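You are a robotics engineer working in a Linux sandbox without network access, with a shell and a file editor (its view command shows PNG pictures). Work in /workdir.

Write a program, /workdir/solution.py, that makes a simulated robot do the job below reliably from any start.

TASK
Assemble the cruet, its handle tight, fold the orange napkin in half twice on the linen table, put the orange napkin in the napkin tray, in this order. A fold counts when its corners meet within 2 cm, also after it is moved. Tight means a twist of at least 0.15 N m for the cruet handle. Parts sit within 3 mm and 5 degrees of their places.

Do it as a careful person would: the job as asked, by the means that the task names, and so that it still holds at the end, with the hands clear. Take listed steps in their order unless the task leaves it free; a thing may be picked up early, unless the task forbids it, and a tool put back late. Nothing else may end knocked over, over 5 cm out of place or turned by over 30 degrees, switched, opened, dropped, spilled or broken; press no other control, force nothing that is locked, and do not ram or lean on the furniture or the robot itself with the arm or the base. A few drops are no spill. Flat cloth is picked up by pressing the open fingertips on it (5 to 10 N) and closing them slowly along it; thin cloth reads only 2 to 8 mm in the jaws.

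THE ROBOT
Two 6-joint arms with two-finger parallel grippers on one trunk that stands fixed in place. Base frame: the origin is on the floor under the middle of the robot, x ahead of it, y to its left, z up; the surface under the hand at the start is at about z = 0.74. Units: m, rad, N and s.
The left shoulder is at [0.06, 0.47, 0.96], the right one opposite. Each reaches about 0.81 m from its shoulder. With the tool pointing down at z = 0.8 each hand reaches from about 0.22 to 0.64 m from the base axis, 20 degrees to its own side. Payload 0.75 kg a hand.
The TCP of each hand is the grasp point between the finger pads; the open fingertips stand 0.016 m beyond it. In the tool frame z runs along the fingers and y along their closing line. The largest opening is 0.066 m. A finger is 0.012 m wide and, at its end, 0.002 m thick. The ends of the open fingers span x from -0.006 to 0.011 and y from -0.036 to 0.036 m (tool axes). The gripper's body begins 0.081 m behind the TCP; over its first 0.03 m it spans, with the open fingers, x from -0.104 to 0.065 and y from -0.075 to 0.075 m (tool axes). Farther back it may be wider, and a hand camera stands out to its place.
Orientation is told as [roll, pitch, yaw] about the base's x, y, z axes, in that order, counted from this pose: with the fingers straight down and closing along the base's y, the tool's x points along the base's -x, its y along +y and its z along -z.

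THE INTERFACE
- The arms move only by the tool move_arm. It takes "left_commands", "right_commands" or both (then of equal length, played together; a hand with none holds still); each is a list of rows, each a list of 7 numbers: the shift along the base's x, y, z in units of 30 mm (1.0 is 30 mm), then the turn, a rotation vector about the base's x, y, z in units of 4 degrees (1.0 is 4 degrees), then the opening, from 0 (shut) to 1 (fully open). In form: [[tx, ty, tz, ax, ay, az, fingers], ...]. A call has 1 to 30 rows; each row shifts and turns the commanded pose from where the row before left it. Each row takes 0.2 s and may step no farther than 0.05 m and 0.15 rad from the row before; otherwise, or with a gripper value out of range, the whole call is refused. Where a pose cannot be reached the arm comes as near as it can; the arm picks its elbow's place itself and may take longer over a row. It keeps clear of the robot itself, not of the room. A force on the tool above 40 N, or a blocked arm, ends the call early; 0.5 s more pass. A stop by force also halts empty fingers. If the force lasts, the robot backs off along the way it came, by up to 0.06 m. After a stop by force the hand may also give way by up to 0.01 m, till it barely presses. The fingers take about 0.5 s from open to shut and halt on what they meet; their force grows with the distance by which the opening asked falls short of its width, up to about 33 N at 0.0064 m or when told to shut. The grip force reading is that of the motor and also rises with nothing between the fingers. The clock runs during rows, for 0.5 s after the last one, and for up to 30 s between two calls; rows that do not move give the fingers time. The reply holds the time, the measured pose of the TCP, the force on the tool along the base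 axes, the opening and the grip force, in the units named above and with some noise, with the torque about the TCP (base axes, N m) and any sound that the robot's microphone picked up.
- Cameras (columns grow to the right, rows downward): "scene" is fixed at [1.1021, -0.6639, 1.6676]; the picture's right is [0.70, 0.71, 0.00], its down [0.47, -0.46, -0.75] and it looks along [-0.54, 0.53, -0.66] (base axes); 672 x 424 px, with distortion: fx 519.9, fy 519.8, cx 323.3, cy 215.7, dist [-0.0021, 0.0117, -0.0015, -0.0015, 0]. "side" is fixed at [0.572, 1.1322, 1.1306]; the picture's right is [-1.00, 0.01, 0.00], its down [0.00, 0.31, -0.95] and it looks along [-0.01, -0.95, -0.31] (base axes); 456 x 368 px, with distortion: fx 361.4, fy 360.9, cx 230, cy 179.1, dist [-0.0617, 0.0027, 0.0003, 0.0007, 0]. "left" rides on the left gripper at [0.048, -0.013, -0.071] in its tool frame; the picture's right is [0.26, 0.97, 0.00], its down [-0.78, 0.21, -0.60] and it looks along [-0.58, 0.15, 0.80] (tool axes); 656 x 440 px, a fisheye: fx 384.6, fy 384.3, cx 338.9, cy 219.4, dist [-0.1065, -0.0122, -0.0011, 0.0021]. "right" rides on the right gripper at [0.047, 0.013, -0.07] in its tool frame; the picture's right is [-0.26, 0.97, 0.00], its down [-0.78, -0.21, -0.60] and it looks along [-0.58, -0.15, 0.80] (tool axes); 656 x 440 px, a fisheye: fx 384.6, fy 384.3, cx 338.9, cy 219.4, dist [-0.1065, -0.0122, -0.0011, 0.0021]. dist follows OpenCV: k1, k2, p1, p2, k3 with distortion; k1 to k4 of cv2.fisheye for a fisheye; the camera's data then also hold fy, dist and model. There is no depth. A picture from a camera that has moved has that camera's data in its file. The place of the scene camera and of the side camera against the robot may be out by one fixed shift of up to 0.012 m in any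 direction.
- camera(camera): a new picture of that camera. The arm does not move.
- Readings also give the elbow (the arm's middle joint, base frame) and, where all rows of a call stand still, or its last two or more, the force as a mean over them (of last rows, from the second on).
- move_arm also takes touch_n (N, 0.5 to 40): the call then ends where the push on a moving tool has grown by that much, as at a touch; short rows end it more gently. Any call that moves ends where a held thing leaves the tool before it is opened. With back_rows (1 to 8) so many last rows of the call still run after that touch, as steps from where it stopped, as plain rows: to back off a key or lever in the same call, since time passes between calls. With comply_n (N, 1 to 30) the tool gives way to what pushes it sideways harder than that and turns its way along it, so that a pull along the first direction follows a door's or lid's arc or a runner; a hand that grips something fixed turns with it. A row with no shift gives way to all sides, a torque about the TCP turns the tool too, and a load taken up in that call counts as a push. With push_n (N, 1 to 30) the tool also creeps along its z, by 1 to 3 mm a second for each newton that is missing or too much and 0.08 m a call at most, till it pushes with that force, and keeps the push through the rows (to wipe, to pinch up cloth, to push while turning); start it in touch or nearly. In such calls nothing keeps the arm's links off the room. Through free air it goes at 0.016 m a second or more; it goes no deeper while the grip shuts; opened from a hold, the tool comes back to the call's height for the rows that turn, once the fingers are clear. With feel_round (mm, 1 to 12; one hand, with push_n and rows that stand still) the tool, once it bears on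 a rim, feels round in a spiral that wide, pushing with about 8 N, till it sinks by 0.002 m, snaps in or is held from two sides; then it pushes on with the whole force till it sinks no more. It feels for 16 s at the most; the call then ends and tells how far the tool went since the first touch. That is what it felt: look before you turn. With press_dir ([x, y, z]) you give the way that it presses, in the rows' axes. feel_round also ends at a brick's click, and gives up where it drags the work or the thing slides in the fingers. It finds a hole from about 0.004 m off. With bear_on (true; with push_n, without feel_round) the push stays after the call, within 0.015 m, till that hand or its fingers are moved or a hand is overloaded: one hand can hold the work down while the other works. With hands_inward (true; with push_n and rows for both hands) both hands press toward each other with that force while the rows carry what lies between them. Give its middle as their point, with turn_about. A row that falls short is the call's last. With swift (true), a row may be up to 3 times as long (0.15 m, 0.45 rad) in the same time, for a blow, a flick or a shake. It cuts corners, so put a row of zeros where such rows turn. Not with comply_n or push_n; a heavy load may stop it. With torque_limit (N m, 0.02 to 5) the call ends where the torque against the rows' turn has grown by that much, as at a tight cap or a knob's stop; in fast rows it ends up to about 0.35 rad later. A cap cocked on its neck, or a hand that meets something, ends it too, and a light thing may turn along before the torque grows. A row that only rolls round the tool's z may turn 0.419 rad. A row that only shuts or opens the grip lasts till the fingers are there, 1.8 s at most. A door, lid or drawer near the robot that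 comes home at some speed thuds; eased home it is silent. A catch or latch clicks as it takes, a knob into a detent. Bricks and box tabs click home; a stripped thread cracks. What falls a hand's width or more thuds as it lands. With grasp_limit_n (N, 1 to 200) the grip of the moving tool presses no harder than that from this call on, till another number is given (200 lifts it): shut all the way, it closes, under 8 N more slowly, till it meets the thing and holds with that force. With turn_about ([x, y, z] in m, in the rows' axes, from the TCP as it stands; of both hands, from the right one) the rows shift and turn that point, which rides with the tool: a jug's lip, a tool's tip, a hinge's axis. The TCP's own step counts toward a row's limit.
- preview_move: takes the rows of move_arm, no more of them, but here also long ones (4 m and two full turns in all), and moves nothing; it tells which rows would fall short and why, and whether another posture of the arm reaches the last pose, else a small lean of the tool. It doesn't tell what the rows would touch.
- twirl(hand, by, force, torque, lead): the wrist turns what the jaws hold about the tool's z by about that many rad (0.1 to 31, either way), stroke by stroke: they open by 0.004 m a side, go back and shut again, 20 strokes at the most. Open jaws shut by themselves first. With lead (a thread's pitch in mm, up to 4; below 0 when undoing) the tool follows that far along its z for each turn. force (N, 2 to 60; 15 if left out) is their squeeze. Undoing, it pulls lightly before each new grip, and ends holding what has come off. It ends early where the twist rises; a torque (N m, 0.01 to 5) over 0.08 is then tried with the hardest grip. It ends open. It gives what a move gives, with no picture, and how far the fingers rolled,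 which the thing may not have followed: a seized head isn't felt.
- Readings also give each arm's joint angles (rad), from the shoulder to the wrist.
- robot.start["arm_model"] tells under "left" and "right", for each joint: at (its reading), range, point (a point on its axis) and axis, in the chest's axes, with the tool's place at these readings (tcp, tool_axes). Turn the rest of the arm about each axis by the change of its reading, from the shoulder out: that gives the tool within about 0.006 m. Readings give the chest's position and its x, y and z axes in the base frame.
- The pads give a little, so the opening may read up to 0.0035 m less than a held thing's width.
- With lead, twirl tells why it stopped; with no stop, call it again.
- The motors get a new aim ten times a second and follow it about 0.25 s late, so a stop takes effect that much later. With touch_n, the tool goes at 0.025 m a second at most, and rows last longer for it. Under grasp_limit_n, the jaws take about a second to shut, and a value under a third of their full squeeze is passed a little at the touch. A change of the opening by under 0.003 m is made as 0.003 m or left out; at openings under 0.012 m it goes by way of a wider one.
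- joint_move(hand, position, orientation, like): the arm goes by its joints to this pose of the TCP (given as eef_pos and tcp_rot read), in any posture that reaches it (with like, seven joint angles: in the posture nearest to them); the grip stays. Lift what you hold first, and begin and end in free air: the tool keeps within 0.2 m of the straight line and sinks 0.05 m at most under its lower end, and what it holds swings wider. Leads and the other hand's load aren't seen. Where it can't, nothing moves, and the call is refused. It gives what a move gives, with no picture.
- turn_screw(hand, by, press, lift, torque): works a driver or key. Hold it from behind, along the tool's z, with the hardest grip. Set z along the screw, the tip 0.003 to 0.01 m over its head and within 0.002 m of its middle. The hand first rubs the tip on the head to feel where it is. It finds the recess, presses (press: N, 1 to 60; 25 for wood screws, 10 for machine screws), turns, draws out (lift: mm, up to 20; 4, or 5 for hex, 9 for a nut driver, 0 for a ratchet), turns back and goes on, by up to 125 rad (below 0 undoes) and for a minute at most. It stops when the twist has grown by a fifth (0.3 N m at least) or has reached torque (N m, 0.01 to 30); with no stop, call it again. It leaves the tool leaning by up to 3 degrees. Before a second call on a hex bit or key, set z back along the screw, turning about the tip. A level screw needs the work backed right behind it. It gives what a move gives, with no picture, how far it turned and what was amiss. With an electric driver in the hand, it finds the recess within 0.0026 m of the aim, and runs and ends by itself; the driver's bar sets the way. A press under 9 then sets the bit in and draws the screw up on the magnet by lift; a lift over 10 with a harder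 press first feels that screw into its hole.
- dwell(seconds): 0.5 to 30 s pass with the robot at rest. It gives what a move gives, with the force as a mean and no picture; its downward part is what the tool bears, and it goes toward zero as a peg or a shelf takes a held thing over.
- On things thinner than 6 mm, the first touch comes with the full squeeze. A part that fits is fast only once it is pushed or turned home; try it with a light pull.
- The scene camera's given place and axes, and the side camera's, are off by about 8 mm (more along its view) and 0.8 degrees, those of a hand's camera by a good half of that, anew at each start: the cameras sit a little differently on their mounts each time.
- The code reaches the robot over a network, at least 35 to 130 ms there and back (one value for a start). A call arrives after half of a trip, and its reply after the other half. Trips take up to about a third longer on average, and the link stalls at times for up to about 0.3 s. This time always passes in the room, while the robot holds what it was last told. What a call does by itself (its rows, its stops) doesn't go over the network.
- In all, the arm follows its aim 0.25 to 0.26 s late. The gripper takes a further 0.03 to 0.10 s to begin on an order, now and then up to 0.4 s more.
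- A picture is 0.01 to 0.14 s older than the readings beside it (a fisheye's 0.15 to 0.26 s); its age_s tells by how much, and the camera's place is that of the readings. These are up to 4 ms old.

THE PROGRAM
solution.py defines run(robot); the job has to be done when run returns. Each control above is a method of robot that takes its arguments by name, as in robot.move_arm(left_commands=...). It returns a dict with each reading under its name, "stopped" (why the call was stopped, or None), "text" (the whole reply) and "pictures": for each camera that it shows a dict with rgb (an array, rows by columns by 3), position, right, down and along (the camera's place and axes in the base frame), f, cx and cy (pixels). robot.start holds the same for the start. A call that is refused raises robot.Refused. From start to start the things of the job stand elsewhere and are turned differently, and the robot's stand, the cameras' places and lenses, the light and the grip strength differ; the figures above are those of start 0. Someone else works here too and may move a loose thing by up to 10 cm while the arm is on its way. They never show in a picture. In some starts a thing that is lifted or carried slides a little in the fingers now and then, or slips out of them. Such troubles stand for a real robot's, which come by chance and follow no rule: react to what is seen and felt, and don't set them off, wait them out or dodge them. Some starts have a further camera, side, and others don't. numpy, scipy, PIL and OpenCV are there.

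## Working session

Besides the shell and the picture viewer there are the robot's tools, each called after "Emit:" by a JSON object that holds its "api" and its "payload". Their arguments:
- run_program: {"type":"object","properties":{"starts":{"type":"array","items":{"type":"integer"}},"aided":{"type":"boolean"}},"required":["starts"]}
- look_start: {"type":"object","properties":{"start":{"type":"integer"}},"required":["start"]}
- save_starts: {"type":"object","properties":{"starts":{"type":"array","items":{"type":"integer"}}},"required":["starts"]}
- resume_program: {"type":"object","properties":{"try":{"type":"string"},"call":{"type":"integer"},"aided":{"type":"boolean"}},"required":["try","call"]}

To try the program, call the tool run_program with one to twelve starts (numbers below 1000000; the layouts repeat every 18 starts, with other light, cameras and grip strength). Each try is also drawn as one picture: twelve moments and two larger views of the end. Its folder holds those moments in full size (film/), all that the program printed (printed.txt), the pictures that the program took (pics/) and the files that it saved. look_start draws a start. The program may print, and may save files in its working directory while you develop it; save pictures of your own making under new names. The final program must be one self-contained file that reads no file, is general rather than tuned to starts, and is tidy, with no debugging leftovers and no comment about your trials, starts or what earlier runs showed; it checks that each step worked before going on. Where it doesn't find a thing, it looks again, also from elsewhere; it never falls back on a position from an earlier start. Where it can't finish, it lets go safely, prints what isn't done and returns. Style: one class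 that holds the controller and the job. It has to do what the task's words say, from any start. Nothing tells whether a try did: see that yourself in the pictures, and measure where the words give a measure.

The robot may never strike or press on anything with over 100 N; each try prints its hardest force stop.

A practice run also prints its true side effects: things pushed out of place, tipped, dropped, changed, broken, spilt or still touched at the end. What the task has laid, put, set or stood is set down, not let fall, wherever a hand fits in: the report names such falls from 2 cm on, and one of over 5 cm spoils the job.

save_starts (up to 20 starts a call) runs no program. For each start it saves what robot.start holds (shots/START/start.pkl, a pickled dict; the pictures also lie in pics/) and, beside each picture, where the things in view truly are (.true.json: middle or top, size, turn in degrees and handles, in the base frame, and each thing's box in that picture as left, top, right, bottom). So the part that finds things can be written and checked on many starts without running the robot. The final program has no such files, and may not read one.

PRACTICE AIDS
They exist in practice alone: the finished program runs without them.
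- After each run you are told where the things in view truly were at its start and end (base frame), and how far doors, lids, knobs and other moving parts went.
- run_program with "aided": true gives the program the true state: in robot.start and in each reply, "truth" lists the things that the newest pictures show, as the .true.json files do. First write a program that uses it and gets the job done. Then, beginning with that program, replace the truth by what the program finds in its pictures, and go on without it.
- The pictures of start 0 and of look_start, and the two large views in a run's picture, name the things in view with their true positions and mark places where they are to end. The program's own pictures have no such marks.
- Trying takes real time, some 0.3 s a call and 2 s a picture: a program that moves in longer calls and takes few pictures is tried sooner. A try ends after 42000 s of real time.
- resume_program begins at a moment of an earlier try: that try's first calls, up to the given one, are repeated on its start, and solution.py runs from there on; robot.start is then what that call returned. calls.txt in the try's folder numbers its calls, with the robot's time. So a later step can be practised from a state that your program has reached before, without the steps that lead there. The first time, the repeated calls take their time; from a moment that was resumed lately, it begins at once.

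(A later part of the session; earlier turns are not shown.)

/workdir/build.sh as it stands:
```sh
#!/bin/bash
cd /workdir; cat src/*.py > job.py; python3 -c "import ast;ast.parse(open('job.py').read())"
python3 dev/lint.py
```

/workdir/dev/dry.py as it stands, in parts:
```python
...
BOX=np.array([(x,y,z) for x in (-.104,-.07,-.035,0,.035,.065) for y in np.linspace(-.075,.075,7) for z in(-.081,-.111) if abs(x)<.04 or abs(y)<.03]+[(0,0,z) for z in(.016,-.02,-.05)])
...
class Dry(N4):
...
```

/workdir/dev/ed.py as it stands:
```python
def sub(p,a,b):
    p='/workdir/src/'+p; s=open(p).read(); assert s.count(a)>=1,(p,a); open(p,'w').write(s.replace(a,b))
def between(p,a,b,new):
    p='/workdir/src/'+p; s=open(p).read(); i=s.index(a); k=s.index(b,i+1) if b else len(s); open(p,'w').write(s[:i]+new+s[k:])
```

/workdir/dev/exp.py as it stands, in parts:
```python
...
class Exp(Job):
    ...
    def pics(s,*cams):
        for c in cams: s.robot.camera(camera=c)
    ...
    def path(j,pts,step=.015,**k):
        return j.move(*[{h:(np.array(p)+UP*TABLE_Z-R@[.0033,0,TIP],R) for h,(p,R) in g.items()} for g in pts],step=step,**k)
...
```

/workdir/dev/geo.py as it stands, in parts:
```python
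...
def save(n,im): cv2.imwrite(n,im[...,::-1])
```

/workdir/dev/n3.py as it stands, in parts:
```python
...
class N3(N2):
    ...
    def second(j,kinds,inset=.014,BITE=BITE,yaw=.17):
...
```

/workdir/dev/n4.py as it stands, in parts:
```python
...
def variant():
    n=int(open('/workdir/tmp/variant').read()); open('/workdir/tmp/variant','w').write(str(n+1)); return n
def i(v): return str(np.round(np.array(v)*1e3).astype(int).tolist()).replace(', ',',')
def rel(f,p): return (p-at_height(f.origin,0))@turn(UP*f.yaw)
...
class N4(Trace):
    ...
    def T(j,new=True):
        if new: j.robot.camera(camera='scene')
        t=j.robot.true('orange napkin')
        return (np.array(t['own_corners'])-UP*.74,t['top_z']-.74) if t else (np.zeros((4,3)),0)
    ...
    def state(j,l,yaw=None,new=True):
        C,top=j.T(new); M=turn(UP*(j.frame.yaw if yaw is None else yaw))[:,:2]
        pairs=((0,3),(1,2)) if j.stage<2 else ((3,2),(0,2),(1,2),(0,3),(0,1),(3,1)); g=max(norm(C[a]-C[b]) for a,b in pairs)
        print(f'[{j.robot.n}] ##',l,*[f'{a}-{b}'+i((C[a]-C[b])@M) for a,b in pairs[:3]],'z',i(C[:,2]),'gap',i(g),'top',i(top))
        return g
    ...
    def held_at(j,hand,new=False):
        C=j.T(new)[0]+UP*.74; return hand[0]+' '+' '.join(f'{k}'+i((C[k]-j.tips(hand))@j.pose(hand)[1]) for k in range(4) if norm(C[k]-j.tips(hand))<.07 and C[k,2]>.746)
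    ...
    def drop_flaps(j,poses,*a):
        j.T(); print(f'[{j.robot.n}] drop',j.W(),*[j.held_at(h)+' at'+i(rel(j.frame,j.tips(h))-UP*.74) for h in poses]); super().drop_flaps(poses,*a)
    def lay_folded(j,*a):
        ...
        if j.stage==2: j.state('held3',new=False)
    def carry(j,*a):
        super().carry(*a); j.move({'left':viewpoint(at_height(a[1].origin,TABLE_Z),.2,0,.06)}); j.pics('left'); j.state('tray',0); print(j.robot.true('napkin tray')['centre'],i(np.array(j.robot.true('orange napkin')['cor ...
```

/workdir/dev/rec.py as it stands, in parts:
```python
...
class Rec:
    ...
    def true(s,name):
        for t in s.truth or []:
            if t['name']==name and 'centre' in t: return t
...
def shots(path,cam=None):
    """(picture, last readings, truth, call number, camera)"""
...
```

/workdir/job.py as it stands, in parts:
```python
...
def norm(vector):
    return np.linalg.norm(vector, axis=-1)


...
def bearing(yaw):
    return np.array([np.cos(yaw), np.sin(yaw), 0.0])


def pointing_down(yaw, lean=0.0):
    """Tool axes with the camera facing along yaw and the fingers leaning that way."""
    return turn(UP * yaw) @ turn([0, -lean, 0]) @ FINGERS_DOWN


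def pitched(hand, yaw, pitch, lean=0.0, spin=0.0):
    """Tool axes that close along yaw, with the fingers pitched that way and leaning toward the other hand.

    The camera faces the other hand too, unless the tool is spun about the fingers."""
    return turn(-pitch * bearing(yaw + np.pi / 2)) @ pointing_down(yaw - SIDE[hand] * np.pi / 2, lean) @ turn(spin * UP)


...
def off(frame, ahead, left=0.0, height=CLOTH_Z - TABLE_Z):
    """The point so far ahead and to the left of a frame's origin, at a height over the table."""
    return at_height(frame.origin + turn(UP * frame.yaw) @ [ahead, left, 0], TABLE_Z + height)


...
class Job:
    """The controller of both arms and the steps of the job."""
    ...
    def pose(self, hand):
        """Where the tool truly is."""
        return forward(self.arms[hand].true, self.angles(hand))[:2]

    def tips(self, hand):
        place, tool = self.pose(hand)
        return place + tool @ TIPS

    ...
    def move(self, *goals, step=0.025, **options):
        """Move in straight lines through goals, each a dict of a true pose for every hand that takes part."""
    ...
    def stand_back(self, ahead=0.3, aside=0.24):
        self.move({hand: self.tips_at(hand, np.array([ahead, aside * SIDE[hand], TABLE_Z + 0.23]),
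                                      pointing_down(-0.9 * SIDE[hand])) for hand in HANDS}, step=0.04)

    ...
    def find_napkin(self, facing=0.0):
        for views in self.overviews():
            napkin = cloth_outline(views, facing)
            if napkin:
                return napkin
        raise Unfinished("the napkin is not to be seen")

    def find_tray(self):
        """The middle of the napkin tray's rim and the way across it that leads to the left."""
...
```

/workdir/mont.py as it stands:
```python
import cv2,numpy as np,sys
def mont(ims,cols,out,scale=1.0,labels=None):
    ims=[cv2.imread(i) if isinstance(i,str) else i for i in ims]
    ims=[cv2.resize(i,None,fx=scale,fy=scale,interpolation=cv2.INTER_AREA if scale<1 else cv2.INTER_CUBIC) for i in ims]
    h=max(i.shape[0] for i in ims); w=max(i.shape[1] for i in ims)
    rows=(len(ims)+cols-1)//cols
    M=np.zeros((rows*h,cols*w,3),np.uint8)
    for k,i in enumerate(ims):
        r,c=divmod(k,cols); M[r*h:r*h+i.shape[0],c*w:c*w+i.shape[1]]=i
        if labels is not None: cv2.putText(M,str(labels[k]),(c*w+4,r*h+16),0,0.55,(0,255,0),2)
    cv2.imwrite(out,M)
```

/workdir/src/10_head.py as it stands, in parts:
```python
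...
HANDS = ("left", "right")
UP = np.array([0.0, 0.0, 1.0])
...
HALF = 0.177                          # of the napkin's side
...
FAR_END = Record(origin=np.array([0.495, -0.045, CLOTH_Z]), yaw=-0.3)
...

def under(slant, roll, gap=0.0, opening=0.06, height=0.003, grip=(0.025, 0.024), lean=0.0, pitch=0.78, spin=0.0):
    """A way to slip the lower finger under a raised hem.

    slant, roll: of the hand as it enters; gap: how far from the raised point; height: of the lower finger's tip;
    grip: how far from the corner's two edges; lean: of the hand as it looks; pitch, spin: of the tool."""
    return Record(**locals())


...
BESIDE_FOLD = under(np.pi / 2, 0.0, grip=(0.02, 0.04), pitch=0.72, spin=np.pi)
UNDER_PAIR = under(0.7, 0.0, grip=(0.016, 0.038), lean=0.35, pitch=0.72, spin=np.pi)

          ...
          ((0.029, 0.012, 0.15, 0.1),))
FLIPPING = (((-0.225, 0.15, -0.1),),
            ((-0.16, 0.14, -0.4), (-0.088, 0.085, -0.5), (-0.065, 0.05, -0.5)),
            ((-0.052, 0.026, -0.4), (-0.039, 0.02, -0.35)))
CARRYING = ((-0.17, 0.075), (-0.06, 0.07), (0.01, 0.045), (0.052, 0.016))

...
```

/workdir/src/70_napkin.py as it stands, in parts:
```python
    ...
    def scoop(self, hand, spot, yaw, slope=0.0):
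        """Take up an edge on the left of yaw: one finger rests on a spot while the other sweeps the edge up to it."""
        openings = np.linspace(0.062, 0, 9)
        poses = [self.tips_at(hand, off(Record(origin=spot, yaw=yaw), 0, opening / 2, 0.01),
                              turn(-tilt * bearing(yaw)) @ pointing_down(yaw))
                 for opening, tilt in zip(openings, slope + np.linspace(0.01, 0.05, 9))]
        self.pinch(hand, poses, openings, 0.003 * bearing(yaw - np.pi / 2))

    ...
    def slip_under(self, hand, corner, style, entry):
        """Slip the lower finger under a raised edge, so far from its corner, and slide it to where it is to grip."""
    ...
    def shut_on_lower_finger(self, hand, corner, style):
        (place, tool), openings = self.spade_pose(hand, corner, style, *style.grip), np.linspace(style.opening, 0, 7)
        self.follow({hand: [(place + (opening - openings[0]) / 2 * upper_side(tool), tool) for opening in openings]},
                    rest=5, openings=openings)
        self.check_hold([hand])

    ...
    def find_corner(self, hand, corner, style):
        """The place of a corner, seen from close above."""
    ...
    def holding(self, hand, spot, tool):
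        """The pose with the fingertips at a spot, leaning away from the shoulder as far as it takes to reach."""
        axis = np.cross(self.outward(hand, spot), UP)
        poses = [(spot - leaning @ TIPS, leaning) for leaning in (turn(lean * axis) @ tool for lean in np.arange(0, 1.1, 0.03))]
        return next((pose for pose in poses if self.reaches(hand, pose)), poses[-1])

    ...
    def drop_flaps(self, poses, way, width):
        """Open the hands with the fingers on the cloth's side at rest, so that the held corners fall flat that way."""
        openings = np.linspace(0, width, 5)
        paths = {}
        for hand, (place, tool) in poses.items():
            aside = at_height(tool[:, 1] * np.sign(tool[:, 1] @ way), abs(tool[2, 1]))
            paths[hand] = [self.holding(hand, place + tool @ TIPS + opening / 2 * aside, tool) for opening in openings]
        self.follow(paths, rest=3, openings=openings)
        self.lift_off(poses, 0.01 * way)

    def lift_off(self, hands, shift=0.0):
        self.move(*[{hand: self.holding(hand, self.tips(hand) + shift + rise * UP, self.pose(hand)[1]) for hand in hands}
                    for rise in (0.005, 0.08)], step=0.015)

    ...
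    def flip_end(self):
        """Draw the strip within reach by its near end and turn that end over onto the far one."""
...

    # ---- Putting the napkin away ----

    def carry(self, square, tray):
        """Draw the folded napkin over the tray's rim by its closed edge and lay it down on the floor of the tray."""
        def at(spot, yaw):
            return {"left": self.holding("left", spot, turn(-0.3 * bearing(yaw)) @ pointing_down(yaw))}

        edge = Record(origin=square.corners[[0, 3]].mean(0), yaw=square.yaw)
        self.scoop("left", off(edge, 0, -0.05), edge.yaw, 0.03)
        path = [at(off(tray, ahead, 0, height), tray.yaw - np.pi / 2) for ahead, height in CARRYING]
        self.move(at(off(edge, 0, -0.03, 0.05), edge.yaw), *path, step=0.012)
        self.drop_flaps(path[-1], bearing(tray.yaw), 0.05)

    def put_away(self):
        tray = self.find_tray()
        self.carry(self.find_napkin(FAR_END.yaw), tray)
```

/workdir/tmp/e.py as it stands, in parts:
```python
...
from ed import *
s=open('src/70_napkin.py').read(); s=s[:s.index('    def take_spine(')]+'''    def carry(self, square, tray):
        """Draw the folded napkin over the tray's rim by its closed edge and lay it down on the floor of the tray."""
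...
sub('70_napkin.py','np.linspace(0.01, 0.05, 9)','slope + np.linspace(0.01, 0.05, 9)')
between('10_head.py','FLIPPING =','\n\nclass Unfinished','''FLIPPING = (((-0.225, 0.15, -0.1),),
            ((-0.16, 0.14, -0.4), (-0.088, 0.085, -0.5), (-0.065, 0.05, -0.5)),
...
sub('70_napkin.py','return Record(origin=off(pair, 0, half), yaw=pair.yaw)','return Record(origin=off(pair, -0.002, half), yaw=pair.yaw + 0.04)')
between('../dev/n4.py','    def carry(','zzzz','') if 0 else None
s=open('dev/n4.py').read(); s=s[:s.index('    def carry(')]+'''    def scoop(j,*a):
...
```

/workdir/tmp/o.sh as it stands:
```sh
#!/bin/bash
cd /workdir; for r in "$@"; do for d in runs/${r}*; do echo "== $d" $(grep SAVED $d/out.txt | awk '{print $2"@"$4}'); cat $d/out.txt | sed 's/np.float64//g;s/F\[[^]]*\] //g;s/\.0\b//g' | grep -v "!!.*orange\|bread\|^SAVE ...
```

```bash
cd /workdir && cat > tmp/d2.py <<'E'
import sys; sys.path[:0]=['/workdir/dev']
from dry import *
j=Dry(); j.quiet=True
for x,y,yaw in ((.495,-.045,-.3),(.465,-.02,-.2),(.465,0,0.)):
    end=Record(origin=np.array([x,y,.741]),yaw=yaw); print('END',x,y,yaw)
    for h,spin in (('left',np.pi),('right',0)):
        for p in (-.5,-.7,-.85):
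            o=[]
            for l in (.2,.42,.6):
                j.q[h]=j.arms[h].read.rest.copy(); j.stand_back()
                for pp,a,z in((0,-.2,.15),(p,-.022,.012)):
                    R=pitched(h,yaw,pp,l,spin); P=(off(end,a,SIDE[h]*.058,z)-R@TIPS,R)
                    if pp==0: j.move({h:(P[0],pitched(h,yaw,0,l,spin/2*SIDE[h]))})
                    j.move({h:P})
                A=j.arms[h]; q=j.q[h]; B=P[0]+BOX@R.T; m=np.minimum(q-A.ranges[:,0],A.ranges[:,1]-q)
                cr=np.hypot(np.maximum(0,np.linalg.norm(B[:,:2]-[.489,-.324],axis=1)-.077),np.maximum(0,B[:,2]-.83)).min()
                sh,el,wr=A.true.points[[1,2,4]]; ov=norm(P[0]+R@A.true.tool.T@(wr-A.true.tcp)-sh)-.98*(norm(el-sh)+norm(wr-el))
                o.append(f'l{l}: ov{ov*1e3:4.0f} q5 {q[4]:.2f} lim {m.min():.2f}j{m.argmin()} z{(B[:-3,2].min()-.74)*1e3:3.0f} cr{cr*1e3:3.0f}')
            print(h[0],p,' | '.join(o))
E
python3 tmp/d2.py
```

```text
END 0.495 -0.045 -0.3
l -0.5 l0.2: ov 103 q5 1.80 lim -1.21j5 z 53 cr209 | l0.42: ov  82 q5 1.71 lim -1.24j5 z 39 cr234 | l0.6: ov  64 q5 1.65 lim -1.27j5 z 17 cr254
l -0.7 l0.2: ov 137 q5 1.95 lim -1.17j5 z 31 cr208 | l0.42: ov 114 q5 1.86 lim -1.17j5 z 19 cr233 | l0.6: ov  94 q5 1.78 lim -1.17j5 z  8 cr253
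l -0.85 l0.2: ov 160 q5 2.06 lim -1.14j5 z 13 cr208 | l0.42: ov 136 q5 1.96 lim -1.10j5 z  4 cr233 | l0.6: ov 114 q5 1.88 lim -1.09j5 z -6 cr253
r -0.5 l0.2: ov -21 q5 1.40 lim 0.14j1 z 54 cr 50 | l0.42: ov -59 q5 1.13 lim 0.27j1 z 42 cr 30 | l0.6: ov -88 q5 0.98 lim 0.32j1 z 31 cr 21
r -0.7 l0.2: ov   3 q5 1.66 lim -0.06j1 z 32 cr 48 | l0.42: ov -34 q5 1.35 lim 0.14j1 z 22 cr 27 | l0.6: ov -65 q5 1.18 lim 0.22j1 z 11 cr 17
r -0.85 l0.2: ov  21 q5 1.79 lim -0.15j1 z 14 cr 48 | l0.42: ov -17 q5 1.51 lim 0.02j1 z  6 cr 26 | l0.6: ov -48 q5 1.33 lim 0.13j1 z -3 cr 16
END 0.465 -0.02 -0.2
l -0.5 l0.2: ov  52 q5 1.76 lim -1.12j5 z 53 cr235 | l0.42: ov  26 q5 1.66 lim -1.16j5 z 39 cr259 | l0.6: ov   6 q5 1.56 lim -1.22j5 z 17 cr279
l -0.7 l0.2: ov  84 q5 1.91 lim -1.09j5 z 31 cr233 | l0.42: ov  57 q5 1.80 lim -1.10j5 z 19 cr258 | l0.6: ov  35 q5 1.72 lim -1.12j5 z  8 cr278
l -0.85 l0.2: ov 106 q5 2.01 lim -1.06j5 z 13 cr233 | l0.42: ov  79 q5 1.90 lim -1.04j5 z  4 cr257 | l0.6: ov  55 q5 1.81 lim -1.05j5 z -6 cr278
r -0.5 l0.2: ov -19 q5 1.42 lim 0.13j1 z 54 cr 76 | l0.42: ov -56 q5 1.16 lim 0.26j1 z 42 cr 56 | l0.6: ov -85 q5 1.02 lim 0.31j1 z 31 cr 46
r -0.7 l0.2: ov   6 q5 1.71 lim -0.09j1 z 32 cr 73 | l0.42: ov -31 q5 1.39 lim 0.12j1 z 22 cr 53 | l0.6: ov -60 q5 1.22 lim 0.20j1 z 11 cr 43
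r -0.85 l0.2: ov  24 q5 1.81 lim -0.15j1 z 14 cr 73 | l0.42: ov -12 q5 1.55 lim -0.00j1 z  6 cr 52 | l0.6: ov -43 q5 1.36 lim 0.11j1 z -3 cr 41
END 0.465 0 0.0
l -0.5 l0.2: ov  13 q5 1.69 lim -0.97j5 z 53 cr264 | l0.42: ov -18 q5 1.40 lim -1.14j5 z 39 cr289 | l0.6: ov -43 q5 1.23 lim -1.31j5 z 17 cr310
l -0.7 l0.2: ov  43 q5 1.82 lim -0.95j5 z 31 cr265 | l0.42: ov  11 q5 1.69 lim -0.98j5 z 19 cr289 | l0.6: ov -16 q5 1.47 lim -1.16j5 z  8 cr310
l -0.85 l0.2: ov  63 q5 1.92 lim -0.93j5 z 13 cr265 | l0.42: ov  31 q5 1.79 lim -0.93j5 z  4 cr289 | l0.6: ov   3 q5 1.65 lim -1.00j5 z -6 cr310
r -0.5 l0.2: ov  18 q5 1.69 lim -0.07j1 z 54 cr105 | l0.42: ov -14 q5 1.42 lim 0.08j1 z 42 cr 81 | l0.6: ov -38 q5 1.25 lim 0.16j1 z 31 cr 67
r -0.7 l0.2: ov  47 q5 1.82 lim -0.11j1 z 32 cr105 | l0.42: ov  15 q5 1.69 lim -0.13j1 z 22 cr 81 | l0.6: ov -11 q5 1.48 lim 0.00j1 z 11 cr 66
r -0.85 l0.2: ov  68 q5 1.92 lim -0.14j1 z 14 cr106 | l0.42: ov  35 q5 1.79 lim -0.16j1 z  6 cr 81 | l0.6: ov   8 q5 1.68 lim -0.18j1 z -3 cr 67
```

```bash
cd /workdir && tmp/o.sh 111 | grep "==\|##\|span"; tmp/o.sh 114 115 116 117
```

```text
== runs/111_start0 survey@25 take@43 two@70 hang@80 fold1@93 pair@118
span 317 w[14,16] l 0[11,3,-26] r 1[20,4,-34]
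[93] ## fold1 0-3[-4,-4] 1-2[3,0] z [3,2,1,1] gap 6 top 9
== runs/111_start3 survey@25 take@43 two@72 hang@81 fold1@94 pair@119
span 316 w[17,15] l 0[9,3,-37] r 1[21,1,-29]
[94] ## fold1 0-3[-5,-6] 1-2[1,-1] z [3,1,1,1] gap 8 top 6
== runs/111_start4 survey@25 take@47
== runs/111_start8 survey@28 take@45 two@75 hang@85 fold1@98 pair@122
span 323 w[17,17] l 0[4,-6,-30] r 1[20,5,-31]
[98] ## fold1 0-3[-4,-6] 1-2[0,-2] z [4,1,1,1] gap 8 top 5
== runs/111_start9 survey@35 take@52 two@83 hang@93 fold1@106 pair@131
span 313 w[15,15] l 0[15,-5,-33] r 1[19,7,-29]
[106] ## fold1 0-3[-5,-5] 1-2[1,1] z [1,2,1,1] gap 7 top 6
== runs/114_start0 pair@114 held2@120 fold2@137 held3@159
[118] margin 24 moved -168 tip [16,-39,5]
[119] hold w[24,19] l 
[123] hold w[24,19] l  r 0[18,-3,-33] 3[16,-1,-33]
[128] fit 1.19 moved [10,25] 0 true 1[-2,2] 2[2,2]
[132] fit 1.16 moved [-8,-1] -90 true 1[-1,2] 2[4,1]
[134] drop w[24,19] r 0[17,-2,-34] 3[16,-1,-35] at[-31,34,18] l  at[-37,136,15]
[137] ## fold2 span 0.109 3-2[12,5] 0-2[23,7] 1-2[-4,0] z [1,2,1,15] gap 28 top 22
[140] tray 0.73 [437,321,770] 91 ('[444,321,755]', -90)
[144] found [[398,124],[326,-26],[506,-102],[572,10]] size [220,179] yaw -0.42 fill 0.89 err [3]
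[148] hold w[403,102] r 
[153] margin 24 moved -86 tip [50,0,6]
[154] hold w[21,98] l 
[159] ## held3 3-2[5,1] 0-2[28,11] 1-2[-4,-1] z [1,2,1,8] gap 34 top 42
[162] drop w[22,603] l  at[-219,417,19]
[167] ## tray 3-2[10,-3] 0-2[29,11] 1-2[-4,-1] z [11,7,6,7] gap 35 top 31
[0.444, 0.321, 0.755] [[-61,-110,-19],[102,-54,-23],[77,104,-15],[-94,78,-10]]
== runs/115_start9 pair@125 held2@131 fold2@148 held3@171
[129] margin 24 moved -168 tip [16,-38,4]
[130] hold w[27,20] l 
[134] hold w[27,20] l  r 0[17,-2,-32] 3[18,6,-32]
[139] fit 0.94 moved [9,23] 14 true 1[-8,2] 2[-3,1]
[143] fit 1.02 moved [-3,-1] -6 true 1[-8,2] 2[-3,1]
[145] drop w[28,20] r 0[19,-1,-31] 3[19,1,-32] at[-33,31,17] l  at[-31,137,14]
[148] ## fold2 span 0.111 3-2[-2,-3] 0-2[13,3] 1-2[-5,0] z [1,2,1,2] gap 18 top 26
[151] tray 0.89 [445,321,770] 89 ('[444,323,755]', -91)
[155] found [[380,114],[306,-54],[496,-104],[536,60]] size [209,189] yaw -0.32 fill 0.91 err [3]
[160] hold w[405,50] r 
[165] margin 24 moved -68 tip [49,2,2]
[166] hold w[48,17] l 
[171] ## held3 3-2[-14,-10] 0-2[13,4] 1-2[-5,0] z [1,2,1,1] gap 31 top 38
[174] drop w[22,601] l  at[-170,442,18]
[179] ## tray 3-2[-9,-11] 0-2[20,4] 1-2[-3,0] z [9,7,6,6] gap 33 top 34
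[0.444, 0.323, 0.755] [[-64,-106,-21],[105,-55,-22],[75,105,-19],[-92,88,-24]]
== runs/116_start0 held2@120 fold2@137
[123] hold w[24,19] l  r 0[18,-3,-34] 3[16,-1,-34]
[128] fit 1.19 moved [11,25] 0 true 1[-1,3] 2[3,2]
[132] fit 1.22 moved [-8,0] -102 true 1[0,2] 2[4,1]
[134] drop w[24,19] r 0[17,-4,-36] 3[17,-2,-35] at[-39,32,19] l  at[-43,137,23]
[137] ## fold2 span 0.109 3-2[1,7] 0-2[7,13] 1-2[-4,0] z [25,2,1,23] gap 29 top 25
[140] tray 0.73 [437,321,770] 91 ('[444,321,755]', -90)
[144] found [[388,120],[320,-34],[484,-100],[558,24]] size [209,180] yaw -0.35 fill 0.9 err [2]
[150] hold w[27,397] l 
[151] ## held3 3-2[6,10] 0-2[14,14] 1-2[-4,0] z [2,2,1,6] gap 23 top 49
[154] drop w[27,397] l  at[-212,426,16]
[159] ## tray 3-2[43,58] 0-2[48,59] 1-2[27,39] z [6,6,41,7] gap 84 top 41
[0.444, 0.322, 0.755] [[-94,-89,-20],[52,-109,-3],[67,111,-12],[-76,91,-15]]
== runs/117_start9 held2@131 fold2@148
[134] hold w[27,20] l  r 0[18,-1,-33] 3[18,5,-32]
[139] fit 0.95 moved [8,24] 28 true 1[-8,1] 2[-2,1]
[143] fit 1.09 moved [-1,0] -42 true 1[-8,2] 2[-3,1]
[145] drop w[27,20] r 0[18,-2,-31] 3[19,0,-32] at[-41,31,21] l  at[-44,137,20]
[148] ## fold2 span 0.110 3-2[-11,-3] 0-2[-2,1] 1-2[-4,1] z [3,2,1,3] gap 11 top 33
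[151] tray 0.87 [445,323,770] 89 ('[444,323,755]', -91)
[155] found [[366,108],[298,-60],[484,-102],[534,64]] size [212,193] yaw -0.3 fill 0.87 err [2]
[160] hold w[25,405] l 
[161] ## held3 3-2[-11,2] 0-2[-3,0] 1-2[-5,1] z [3,2,1,4] gap 12 top 44
[164] drop w[25,405] l  at[-168,452,14]
[169] ## tray 3-2[-5,17] 0-2[4,15] 1-2[-2,16] z [8,7,12,9] gap 18 top 50
[0.443, 0.326, 0.755] [[55,-109,-18],[80,67,-24],[-52,104,-19],[-113,-62,-15]]
```

```bash
cd /workdir && cp src/70_napkin.py tmp/70_v117.py && python3 - <<'E'
import sys; sys.path[:0]=['dev']
from ed import *
s=open('src/70_napkin.py').read()
s=s[:s.index('    # ---- Putting the napkin away')]+'''    # ---- Putting the napkin away ----

    def take_side(self, square):
        """Grip all layers flat at the middle of the first fold, which the right hand raises by the second."""
        spine = Record(origin=square.corners[0], yaw=square.yaw)
        side = Record(origin=off(spine, HALF), yaw=spine.yaw - np.pi / 2)
        self.scoop("right", off(spine, 0.045, -0.028), spine.yaw + np.pi / 2, 0.03)
        self.move({"right": self.holding("right", off(spine, 0.04, -0.035, 0.055), pitched("right", spine.yaw, 0.55, 0.4))}, step=0.01)
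        self.slip_under("left", side, UNDER_SIDE, 0.11)
        self.move({"right": self.holding("right", off(spine, 0.04, -0.035, 0.02), pitched("right", spine.yaw, 0.55, 0.4))}, step=0.01)
        self.shut_on_lower_finger("left", side, UNDER_SIDE)
        self.drop_flaps({"right": self.pose("right")}, -bearing(spine.yaw), 0.05)
        self.move({"right": self.holding("right", off(spine, 0, -0.25, 0.22), pointing_down(0.9))}, step=0.04)
        return side

    def carry(self, side, tray):
        """Draw the folded napkin over the tray's rim and lay it down on the floor of the tray."""
        def at(spot, yaw, pitch):
            return {"left": self.holding("left", spot, pitched("left", yaw, pitch, 0.0, UNDER_SIDE.spin))}

        path = [at(off(tray, ahead, 0, height), tray.yaw - np.pi, pitch) for ahead, height, pitch in CARRYING]
        self.move(at(self.tips("left") + 0.03 * UP, side.yaw, 0.7), *path, step=0.012)
        self.drop_flaps(path[-1], bearing(tray.yaw), 0.03)

    def put_away(self):
        tray = self.find_tray()
        self.carry(self.take_side(self.find_napkin(FAR_END.yaw)), tray)
'''
open('src/70_napkin.py','w').write(s)
sub('10_head.py','UNDER_PAIR = under','UNDER_SIDE = under(0.0, 0.35, opening=0.055, grip=(0.028, 0.085), spin=SPIN)\nUNDER_PAIR = under')
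sub('10_head.py','CARRYING = ((-0.17, 0.075), (-0.06, 0.07), (0.01, 0.045), (0.052, 0.016))','CARRYING = ((-0.17, 0.085, 0.7), (-0.06, 0.08, 0.7), (0.02, 0.05, 0.6), (0.08, 0.035, 0.4), (0.072, 0.016, 0.2))')
sub('10_head.py','spin=SPIN','spin=0.0')
E
cat > tmp/d3.py <<'E'
exec(open('/workdir/tmp/d1.py').read().split("w=sys.argv")[0])
for spin in (0,np.pi,-np.pi):
    job.UNDER_SIDE.spin=spin; j.quiet=True; j.q={h:j.arms[h].read.rest.copy() for h in HANDS}; j.stand_back(); j.quiet=False; print('spin',spin)
    s=Job.take_side(j,Record(yaw=-.3,corners=np.array([P(372,105)]))); j.tag='carry'; Job.carry(j,s,Record(origin=P(445,320),yaw=1.57))
    if spin: break
E
./build.sh; python3 tmp/d3.py
```

```text
spin 0
pinch   r q5  1.06 lim  0.10(j1) over   0 x 225 z  87 tray 109 cruet 185 gap  72 [-0.   1.1 -0.3] 
tent    r q5  0.70 lim  0.18(j1) over   0 x 263 z  81 tray 116 cruet 240 gap 108 [-0.7  0.7  0.3] 
slip    l q5  0.76 lim -0.22(j5) over   0 x 224 z  34 tray  13 cruet 325 gap  11 [ 0.9  1.2 -3.3] 
slip    l q5  0.94 lim -0.39(j5) over   0 x 358 z  34 tray  17 cruet 282 gap  22 [ 1.   0.9 -3.4] 
shut    r q5  0.65 lim  0.29(j1) over   0 x 263 z  46 tray 106 cruet 247 gap   3 [-0.8  0.7  0.3] 
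drop    r q5  0.65 lim  0.29(j1) over   0 x 243 z  46 tray 106 cruet 247 gap  28 [-0.8  0.7  0.3] 
drop    r q5  0.70 lim  0.34(j1) over   0 x 233 z  65 tray 120 cruet 269 gap  50 [-0.7  0.8  0.2] 
drop    r q5  0.86 lim  0.55(j1) over   0 x 216 z 163 tray 183 cruet 233 gap  69 [0.  1.4 0.1] 
carry   l q5  0.81 lim -2.99(j5) over   0 x 277 z -55 tray   0 cruet 298 gap 232 [ 2.7  1.3 -6. ] 
drop    l q5  2.39 lim -3.37(j5) over   0 x 298 z -146 tray   0 cruet 607 gap 522 [ 2.5  2.4 -6.4] 
drop    l q5  2.44 lim -3.59(j5) over   0 x 312 z -145 tray   0 cruet 603 gap 510 [ 2.4  2.8 -6.6] 
spin 3.141592653589793
pinch   r q5  1.06 lim  0.10(j1) over   0 x 225 z  87 tray 109 cruet 185 gap  72 [-0.   1.1 -0.3] 
tent    r q5  0.70 lim  0.18(j1) over   0 x 263 z  81 tray 116 cruet 240 gap 108 [-0.7  0.7  0.3] 
slip    l q5  1.22 lim  0.24(j1) over   0 x 240 z  33 tray  13 cruet 323 gap  16 [ 0.8  1.2 -0.1] 
slip    l q5  0.96 lim  0.21(j1) over   0 x 401 z  33 tray  17 cruet 279 gap  26 [ 1.   1.  -0.3] 
shut    r q5  0.65 lim  0.29(j1) over   0 x 263 z  46 tray 106 cruet 247 gap  19 [-0.8  0.7  0.3] 
drop    r q5  0.65 lim  0.29(j1) over   0 x 243 z  46 tray 106 cruet 247 gap  39 [-0.8  0.7  0.3] 
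drop    r q5  0.70 lim  0.34(j1) over   0 x 233 z  65 tray 120 cruet 269 gap  55 [-0.7  0.8  0.2] 
drop    r q5  0.86 lim  0.55(j1) over   0 x 216 z 163 tray 183 cruet 233 gap  74 [0.  1.4 0.1] 
carry   l q5  0.71 lim  0.28(j1) over   0 x 383 z  35 tray   0 cruet 297 gap 199 [ 0.3  0.7 -0.1] 
drop    l q5  0.71 lim  0.73(j1) over   0 x 383 z  96 tray   0 cruet 586 gap 418 [ 0.3  0.7 -0.2] 
drop    l q5  0.74 lim  0.75(j1) over   0 x 383 z 104 tray   0 cruet 611 gap 417 [ 0.2  0.9 -0.1] 
```

```bash
cd /workdir && python3 - <<'E'
import sys; sys.path[:0]=['dev']
from ed import *
sub('10_head.py','grip=(0.028, 0.085), spin=0.0','grip=(0.028, 0.085), spin=np.pi')
sub('10_head.py','(0.02, 0.05, 0.6), (0.08, 0.035, 0.4), (0.072, 0.016, 0.2))','(0.02, 0.05, 0.6), (0.064, 0.014, 0.3))')
between('10_head.py','FLIPPING = ','CARRYING','''FLIPPING = (((-0.225, 0.15, -0.1),),
            ((-0.16, 0.137, -0.4), (-0.1, 0.078, -0.5), (-0.07, 0.048, -0.5)),
            ((-0.038, 0.018, -0.55), (-0.024, 0.006, -0.55)))
''')
sub('70_napkin.py','''        self.slip_under("left", side, UNDER_SIDE, 0.11)
''','''        side.origin = self.find_corner("left", side, UNDER_SIDE)
        self.slip_under("left", side, UNDER_SIDE, 0.105)
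''')
sub('70_napkin.py','self.lift_off(poses, 0.01 * way)','self.lift_off(poses, 0.004 * way)')
sub('../dev/n4.py',"    def carry(j,*a):\n","    def carry(j,*a):\n        j.state('held4'); j.args=a; j.save('held4')\n")
sub('../dev/n4.py',"*[j.held_at(h)+' at'+i(rel(j.frame,j.tips(h))-UP*.74) for h in poses]); super().drop_flaps(poses,*a)","*[j.held_at(h)+' at'+i(rel(j.frame,j.tips(h))-UP*.74) for h in poses],i(rel(j.frame,j.T(False)[0])[1:3]) if j.stage==1 else ''); super().drop_flaps(poses,*a)")
E
grep -n "FLIPPING = " -A5 src/10_head.py; ./build.sh; echo 0 > tmp/variant; cat > solution.py <<'E'
import sys; sys.path[:0]=['/workdir/dev']
from n4 import *
class X(N4):
    def drop_flaps(j,p,*a): j.pics(*HANDS); super().drop_flaps(p,*a); j.pics(*HANDS)
def run(robot):
    v=variant(); j=X(robot,['114_start0/held2','115_start9/held2'][v])
    try: j.flip_end(); j.put_away()
    except Unfinished as e: print(e)
E
```

```text
126:FLIPPING = (((-0.225, 0.15, -0.1),),
127-            ((-0.16, 0.137, -0.4), (-0.1, 0.078, -0.5), (-0.07, 0.048, -0.5)),
128-            ((-0.038, 0.018, -0.55), (-0.024, 0.006, -0.55)))
129-CARRYING = ((-0.17, 0.085, 0.7), (-0.06, 0.08, 0.7), (0.02, 0.05, 0.6), (0.064, 0.014, 0.3))
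130-
131-
```

Emit:
{"api": "resume_program", "payload": {"try": "114_start0", "call": 120, "aided": true}}

```text
start 0: the program ran to its end; ended at 242 s after 42 calls; force stops 0; side effects: dinner napkin is still touched; picture: runs/118_start0/film.png
truly, at the start (base frame, m): salt pot middle [0.355, -0.272, 0.775], turned -90.0 degrees; pepper pot middle [0.355, -0.342, 0.775], turned -90.0 degrees; oregano pot middle [0.433, -0.45, 0.775], turned -90.0 degrees; mustard pot middle [0.352, -0.418, 0.775], turned -90.0 degrees; cruet column middle [0.5, -0.45, 0.771], turned -90.0 degrees; cruet handle middle [0.55, -0.42, 0.764], turned -90.0 degrees; orange napkin middle [0.452, 0.001, 0.741], its own corners [[0.273, 0.178, 0.741], [0.278, -0.178, 0.741], [0.629, -0.172, 0.741], [0.625, 0.174, 0.741]], 98% lying open; linen table top [0.545, -0.02, 0.74], turned -90.0 degrees; napkin tray top [0.445, 0.32, 0.745], turned -90.0 degrees; cruet tray middle [0.445, -0.36, 0.746], turned -90.0 degrees; cruet stand middle [0.489, -0.324, 0.783], turned -90.0 degrees; napkin tray middle [0.445, 0.32, 0.755], turned -90.0 degrees
truly, at the end (base frame, m): salt pot middle [0.355, -0.272, 0.775], turned -90.0 degrees; pepper pot middle [0.355, -0.342, 0.775], turned -90.0 degrees; oregano pot middle [0.433, -0.45, 0.775], turned -90.0 degrees; mustard pot middle [0.352, -0.418, 0.775], turned -90.0 degrees; cruet column middle [0.5, -0.45, 0.771], turned -90.0 degrees; cruet handle middle [0.55, -0.42, 0.764], turned -90.0 degrees; orange napkin middle [0.497, -0.027, 0.748], its own corners [[0.519, -0.109, 0.744], [0.517, -0.112, 0.742], [0.52, -0.113, 0.741], [0.514, -0.111, 0.744]], 15% lying open; linen table top [0.545, -0.02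, 0.74], turned -90.0 degrees; napkin tray top [0.444, 0.321, 0.745], turned -90.0 degrees; napkin tray middle [0.444, 0.321, 0.755], turned -90.0 degrees; cruet stand middle [0.489, -0.324, 0.783], turned -90.0 degrees; cruet tray middle [0.445, -0.36, 0.746], turned -90.0 degrees
```

Emit:
{"api": "resume_program", "payload": {"try": "115_start9", "call": 131, "aided": true}}

```text
start 9: the program ran to its end; ended at 232 s after 38 calls; force stops 0; side effects: dinner napkin is still touched; picture: runs/119_start9/film.png
truly, at the start (base frame, m): salt pot middle [0.355, -0.272, 0.775], turned -90.0 degrees; pepper pot middle [0.355, -0.342, 0.775], turned -90.0 degrees; oregano pot middle [0.433, -0.45, 0.775], turned -90.0 degrees; mustard pot middle [0.352, -0.418, 0.775], turned -90.0 degrees; cruet column middle [0.5, -0.45, 0.771], turned -90.0 degrees; cruet handle middle [0.55, -0.42, 0.764], turned -90.0 degrees; orange napkin middle [0.502, -0.036, 0.741], its own corners [[0.314, 0.132, 0.741], [0.338, -0.223, 0.741], [0.688, -0.2, 0.741], [0.666, 0.146, 0.741]], 97% lying open; linen table top [0.545, -0.02, 0.74], turned -90.0 degrees; napkin tray top [0.445, 0.32, 0.745], turned -90.0 degrees; cruet tray middle [0.445, -0.36, 0.746], turned -90.0 degrees; cruet stand middle [0.489, -0.324, 0.783], turned -90.0 degrees; napkin tray middle [0.445, 0.32, 0.755], turned -90.0 degrees
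truly, at the end (base frame, m): salt pot middle [0.355, -0.272, 0.775], turned -90.0 degrees; pepper pot middle [0.355, -0.342, 0.775], turned -90.0 degrees; oregano pot middle [0.433, -0.45, 0.775], turned -90.0 degrees; mustard pot middle [0.352, -0.418, 0.775], turned -90.0 degrees; cruet column middle [0.5, -0.45, 0.771], turned -90.0 degrees; cruet handle middle [0.55, -0.42, 0.764], turned -90.0 degrees; orange napkin middle [0.452, -0.005, 0.756], its own corners [[0.514, -0.099, 0.743], [0.51, -0.102, 0.742], [0.514, -0.104, 0.741], [0.501, -0.103, 0.743]], 22% lying open; linen table top [0.545, -0.02, 0.74], turned -90.0 degrees; napkin tray top [0.444, 0.323, 0.745], turned -91.0 degrees; napkin tray middle [0.444, 0.323, 0.755], turned -91.0 degrees; cruet stand middle [0.489, -0.324, 0.783], turned -90.0 degrees; cruet tray middle [0.445, -0.36, 0.746], turned -90.0 degrees
```

```bash
cd /workdir && tmp/o.sh 118 119; cat tmp/pick.py; ls runs/118*/pics | tr '\n' ' '
```

```text
== runs/118_start0 held2@120 fold2@141
[123] hold w[24,19] l  r 0[18,-3,-34] 3[17,-1,-33]
[128] fit 1.20 moved [10,25] 0 true 1[-1,3] 2[4,2]
[132] fit 1.19 moved [-6,0] -108 true 1[-1,2] 2[4,2]
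[136] drop w[24,19] r 0[16,-4,-37] 3[16,-3,-37] at[-27,36,12] l  at[-27,135,16] [[7,1,2],[11,-1,1]]
[141] ## fold2 span 0.109 3-2[-8,0] 0-2[-3,3] 1-2[-4,1] z [5,2,1,5] gap 9 top 21
[144] tray 0.71 [437,323,770] 91 ('[444,321,755]', -90)
[148] found [[416,112],[354,-44],[522,-110],[580,50]] size [197,182] yaw -0.38 fill 0.92 err [1]
[153] hold w[403,29] r 
[154] ## held3 3-2[-7,2] 0-2[-2,2] 1-2[-2,0] z [5,2,1,5] gap 8 top 32
  ** [156] stopped in row 9 (right hand): the arm was blocked (hand on the other arm); the commanded pose is now the meas
[157] fit 0.67 moved [-7,2] 225 true
[160] margin 24 moved 0 tip [-2,-82,12]
[161] hold w[0,29] l 
the napkin is not in the fingers
== runs/119_start9 held2@131 fold2@152
[134] hold w[27,20] l  r 0[17,-2,-33] 3[18,6,-32]
[139] fit 0.99 moved [10,25] 28 true 1[-8,0] 2[-4,-1]
[143] fit 1.13 moved [-3,-1] -42 true 1[-8,0] 2[-3,0]
[147] drop w[29,20] r 0[18,-1,-31] 3[19,0,-32] at[-26,31,7] l  at[-32,133,10] [[-8,-2,2],[-2,-2,1]]
[152] ## fold2 span 0.111 3-2[-13,-2] 0-2[-2,4] 1-2[-4,1] z [3,2,1,3] gap 13 top 32
[155] tray 0.88 [445,323,770] 89 ('[444,323,755]', -91)
[159] found [[400,100],[330,-72],[514,-112],[560,56]] size [201,189] yaw -0.25 fill 0.92 err [1]
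[165] hold w[398,69] r 
[166] ## held3 3-2[-13,-4] 0-2[-3,2] 1-2[-4,0] z [3,2,1,3] gap 13 top 32
[169] NO FIT [[164,-17,3],[168,-20,2],[169,-15,1],[171,-28,3]]
a corner of the napkin is not where it should be
import sys,glob,cv2,os; sys.path[:0]=['/workdir','/workdir/dev']
from mont import mont; from rec import *
# usage: pick.py cols scale run:call,call ...
ims=[]; L=[]
for a in sys.argv[3:]:
    r,cs=a.split(':'); d=glob.glob('/workdir/runs/'+r+'*')[0]; S={s['n']:s for s in shots(d)}
    for c in cs.split(','): s=S[int(c)]; ims.append(cv2.resize(s['pic']['rgb'][...,::-1].copy(),(656,440))); L.append(f"{r} {c} {s['cam']}")
mont(ims,int(sys.argv[1]),'/workdir/tmp/m.png',float(sys.argv[2]),L)
147_scene.json 147_scene.png 151_scene.json 151_scene.png 153_scene.json 153_scene.png 154_left.json 154_left.png 155_right.json 155_right.png 157_scene.json 157_scene.png 158_left.json 158_left.png 159_right.json 159_right.png 161_left.json 161_left.png 162_right.json 162_right.png 163_scene.json 163_scene.png 166_left.json 166_left.png 167_right.json 167_right.png 168_scene.json 168_scene.png 170_scene.json 170_scene.png 171_left.json 171_left.png 173_scene.json 173_scene.png 174_left.json 174_left.png 175_right.json 175_right.png 182_scene.json 182_scene.png 185_left.json 185_left.png 191_scene.json 191_scene.png 
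```

```bash
cd /workdir && python3 - <<'E'
import sys,glob; sys.path[:0]=['/workdir','/workdir/dev']
from rec import *
for r in ('118','119'): print([(s['n'],s['cam'][0]) for s in shots(glob.glob('runs/'+r+'*')[0])])
E
python3 tmp/pick.py 3 0.7 118:135,140,148,157 119:146,151,159,169,165; python3 tmp/d3.py | tail -13
```

```text
[(0, 's'), (124, 's'), (126, 's'), (127, 'l'), (128, 'r'), (130, 's'), (131, 'l'), (132, 'r'), (134, 'l'), (135, 'r'), (136, 's'), (139, 'l'), (140, 'r'), (141, 's'), (143, 's'), (144, 'l'), (146, 's'), (147, 'l'), (148, 'r'), (154, 's'), (157, 'l'), (162, 's')]
[(0, 's'), (135, 's'), (137, 's'), (138, 'l'), (139, 'r'), (141, 's'), (142, 'l'), (143, 'r'), (145, 'l'), (146, 'r'), (147, 's'), (150, 'l'), (151, 'r'), (152, 's'), (154, 's'), (155, 'l'), (157, 's'), (158, 'l'), (159, 'r'), (166, 's'), (169, 'l')]
spin 3.141592653589793
pinch   r q5  1.06 lim  0.10(j1) over   0 x 225 z  87 tray 109 cruet 185 gap  72 [-0.   1.1 -0.3] 
tent    r q5  0.70 lim  0.18(j1) over   0 x 263 z  81 tray 116 cruet 240 gap 108 [-0.7  0.7  0.3] 
look    l q5  1.04 lim  0.16(j1) over   0 x 245 z 127 tray 107 cruet 267 gap  27 [0.2 1.1 0.3] 
slip    l q5  1.12 lim  0.20(j1) over   0 x 424 z  33 tray  13 cruet 275 gap  49 [ 0.8  1.2 -0.1] 
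slip    l q5  0.96 lim  0.19(j1) over   0 x 401 z  33 tray  19 cruet 279 gap  28 [ 1.   1.  -0.3] 
shut    r q5  0.65 lim  0.29(j1) over   0 x 263 z  46 tray 106 cruet 247 gap  19 [-0.8  0.7  0.3] 
drop    r q5  0.65 lim  0.29(j1) over   0 x 243 z  46 tray 106 cruet 247 gap  39 [-0.8  0.7  0.3] 
drop    r q5  0.70 lim  0.34(j1) over   0 x 239 z  65 tray 119 cruet 265 gap  52 [-0.7  0.8  0.2] 
drop    r q5  0.86 lim  0.55(j1) over   0 x 217 z 163 tray 185 cruet 233 gap  70 [0.  1.4 0.1] 
carry   l q5  0.72 lim  0.28(j1) over   0 x 383 z  35 tray   0 cruet 297 gap 199 [ 0.5  0.7 -0.3] 
drop    l q5  0.72 lim  0.71(j1) over   0 x 383 z  85 tray   0 cruet 589 gap 423 [ 0.5  0.7 -0.3] 
drop    l q5  0.76 lim  0.73(j1) over   0 x 383 z  94 tray   0 cruet 608 gap 414 [ 0.4  1.  -0.2] Traceback (most recent call last):
  File "/workdir/tmp/pick.py", line 7, in <module>
    for c in cs.split(','): s=S[int(c)]; ims.append(cv2.resize(s['pic']['rgb'][...,::-1].copy(),(656,440))); L.append(f"{r} {c} {s['cam']}")
                              ~^^^^^^^^
KeyError: 165
```

View /workdir/tmp/m.png

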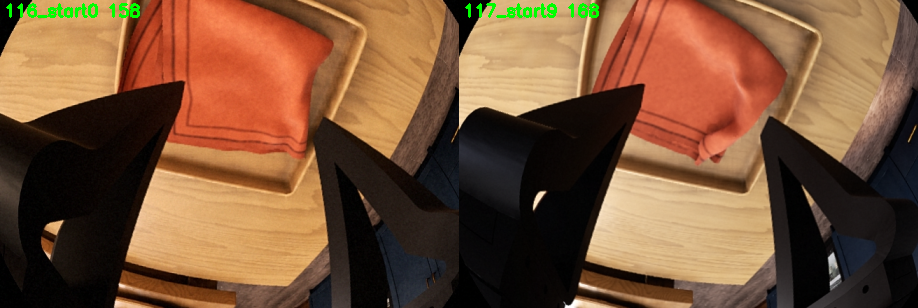

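```bash
cd /workdir && python3 tmp/pick.py 3 0.7 118:135,140,147,157,162 119:151,158,159,169
```

```text
(no output)
```

View /workdir/tmp/m.png

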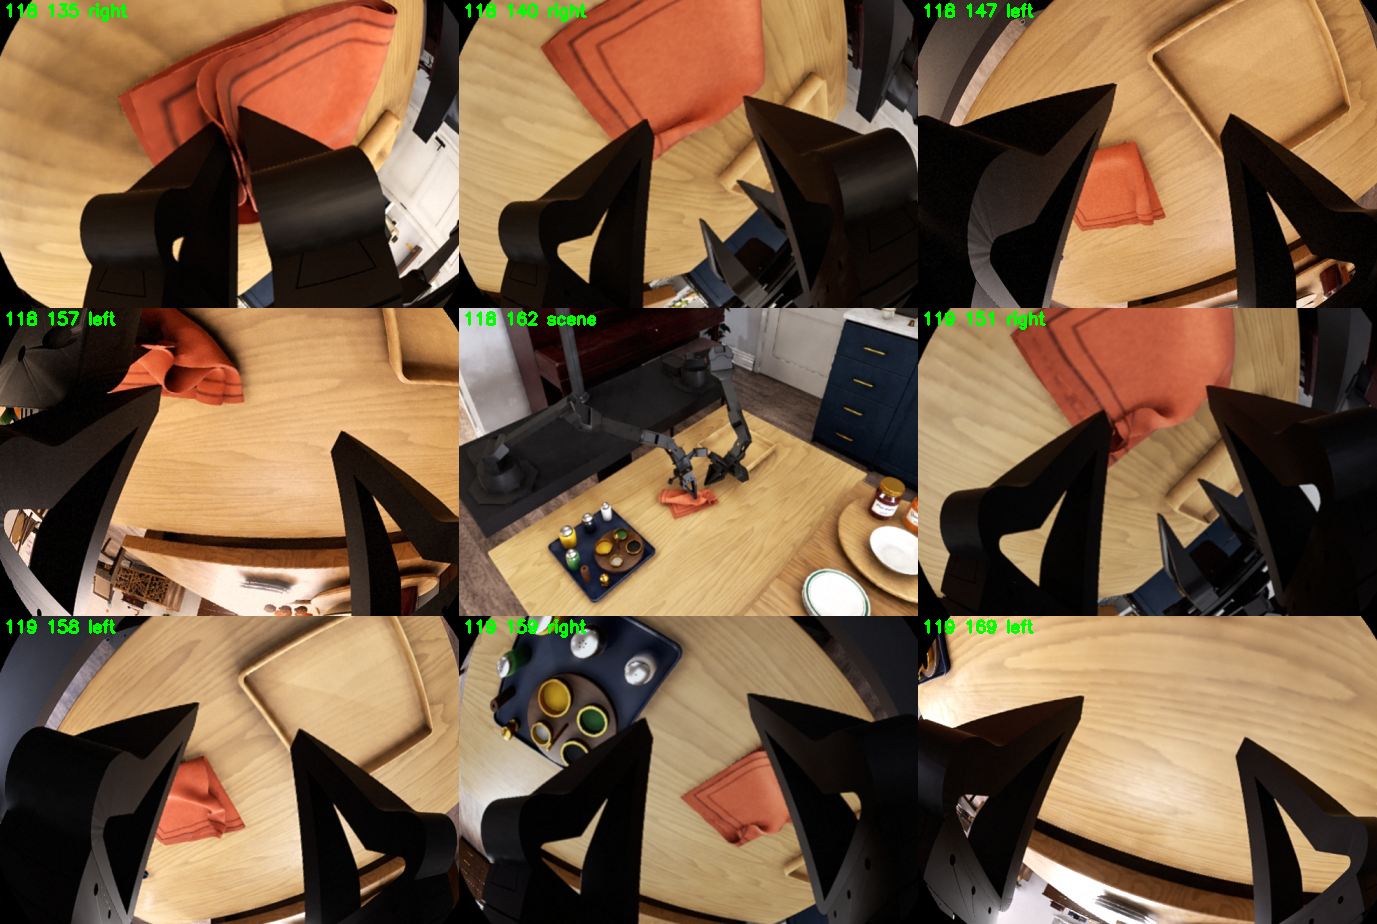

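```bash
cd /workdir && cat > tmp/zc.py <<'E'
import sys,glob,cv2; sys.path[:0]=['/workdir','/workdir/dev']
import numpy as np
from mont import mont; from rec import *
# usage: zc.py cols size run:call,call ... -> crops round the orange patch
ims=[]; L=[]; Z=int(sys.argv[2])
for a in sys.argv[3:]:
    r,cs=a.split(':'); d=glob.glob('/workdir/runs/'+r+'*')[0]; A=shots(d); S={s['n']:s for s in A}
    for c in cs.split(','):
        s=S[int(c)] if c[0].isdigit() else [x for x in A if x['cam'][0]==c[0]][-int(c[1:] or 1)]
        im=s['pic']['rgb']; h=cv2.cvtColor(cv2.GaussianBlur(im,(0,0),1.5),cv2.COLOR_RGB2HSV); m=((h[...,0]<12)&(h[...,0]>1)&(h[...,1]>125)&(h[...,2]>110)).astype(np.uint8)
        n,l,st,_=cv2.connectedComponentsWithStats(cv2.morphologyEx(m,cv2.MORPH_OPEN,np.ones((5,5))))
        x,y,w,hh=st[1+st[1:,4].argmax(),:4] if n>1 else (0,0,im.shape[1],im.shape[0]); R=int(max(w,hh)*.62)+8
        ims.append(cv2.resize(cv2.getRectSubPix(im[...,::-1].copy(),(2*R,2*R),(float(x+w/2),float(y+hh/2))),(Z,Z),interpolation=cv2.INTER_CUBIC)); L.append(f"{r} {s['n']} {s['cam'][0]}")
mont(ims,int(sys.argv[1]),'/workdir/tmp/m.png',1.,L)
E
python3 - <<'E'
import sys,glob; sys.path[:0]=['/workdir','/workdir/dev']
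from rec import *
for r in ('112','113','114','115'): print(r,' '.join(f"{s['n']}{s['cam'][0]}" for s in shots(glob.glob('/workdir/runs/'+r+'*')[0])))
E
python3 tmp/zc.py 4 340 118:127,128,132,147 119:138,139,143,158
```

```text
112 0s 95s 96l 97r 99l 106s 109r 112r 114s 117l 119l 121l 123l 125l 127s 129s 131s 132l 133r 135s 136l 137r 139s 142s 144s 145l 147s 148l 149r 158s 163s 167s 170s 174l 175s
113 0s 108s 109l 110r 112l 117s 120r 123r 125s 128l 130l 132l 134l 136l 138s 140s 142s 143l 144r 146s 147l 148r 150s 153s 155s 156l 158s 159l 160r 169s 174s 178s 181s 185l 186s
114 0s 118l 120s 124s 126s 127l 128r 130s 131l 132r 134s 137s 139s 140l 142s 143l 144r 149s 153l 155s 159s 162s 166l 167s
115 0s 129l 131s 135s 137s 138l 139r 141s 142l 143r 145s 148s 150s 151l 153s 154l 155r 161s 165l 167s 171s 174s 178l 179s
```

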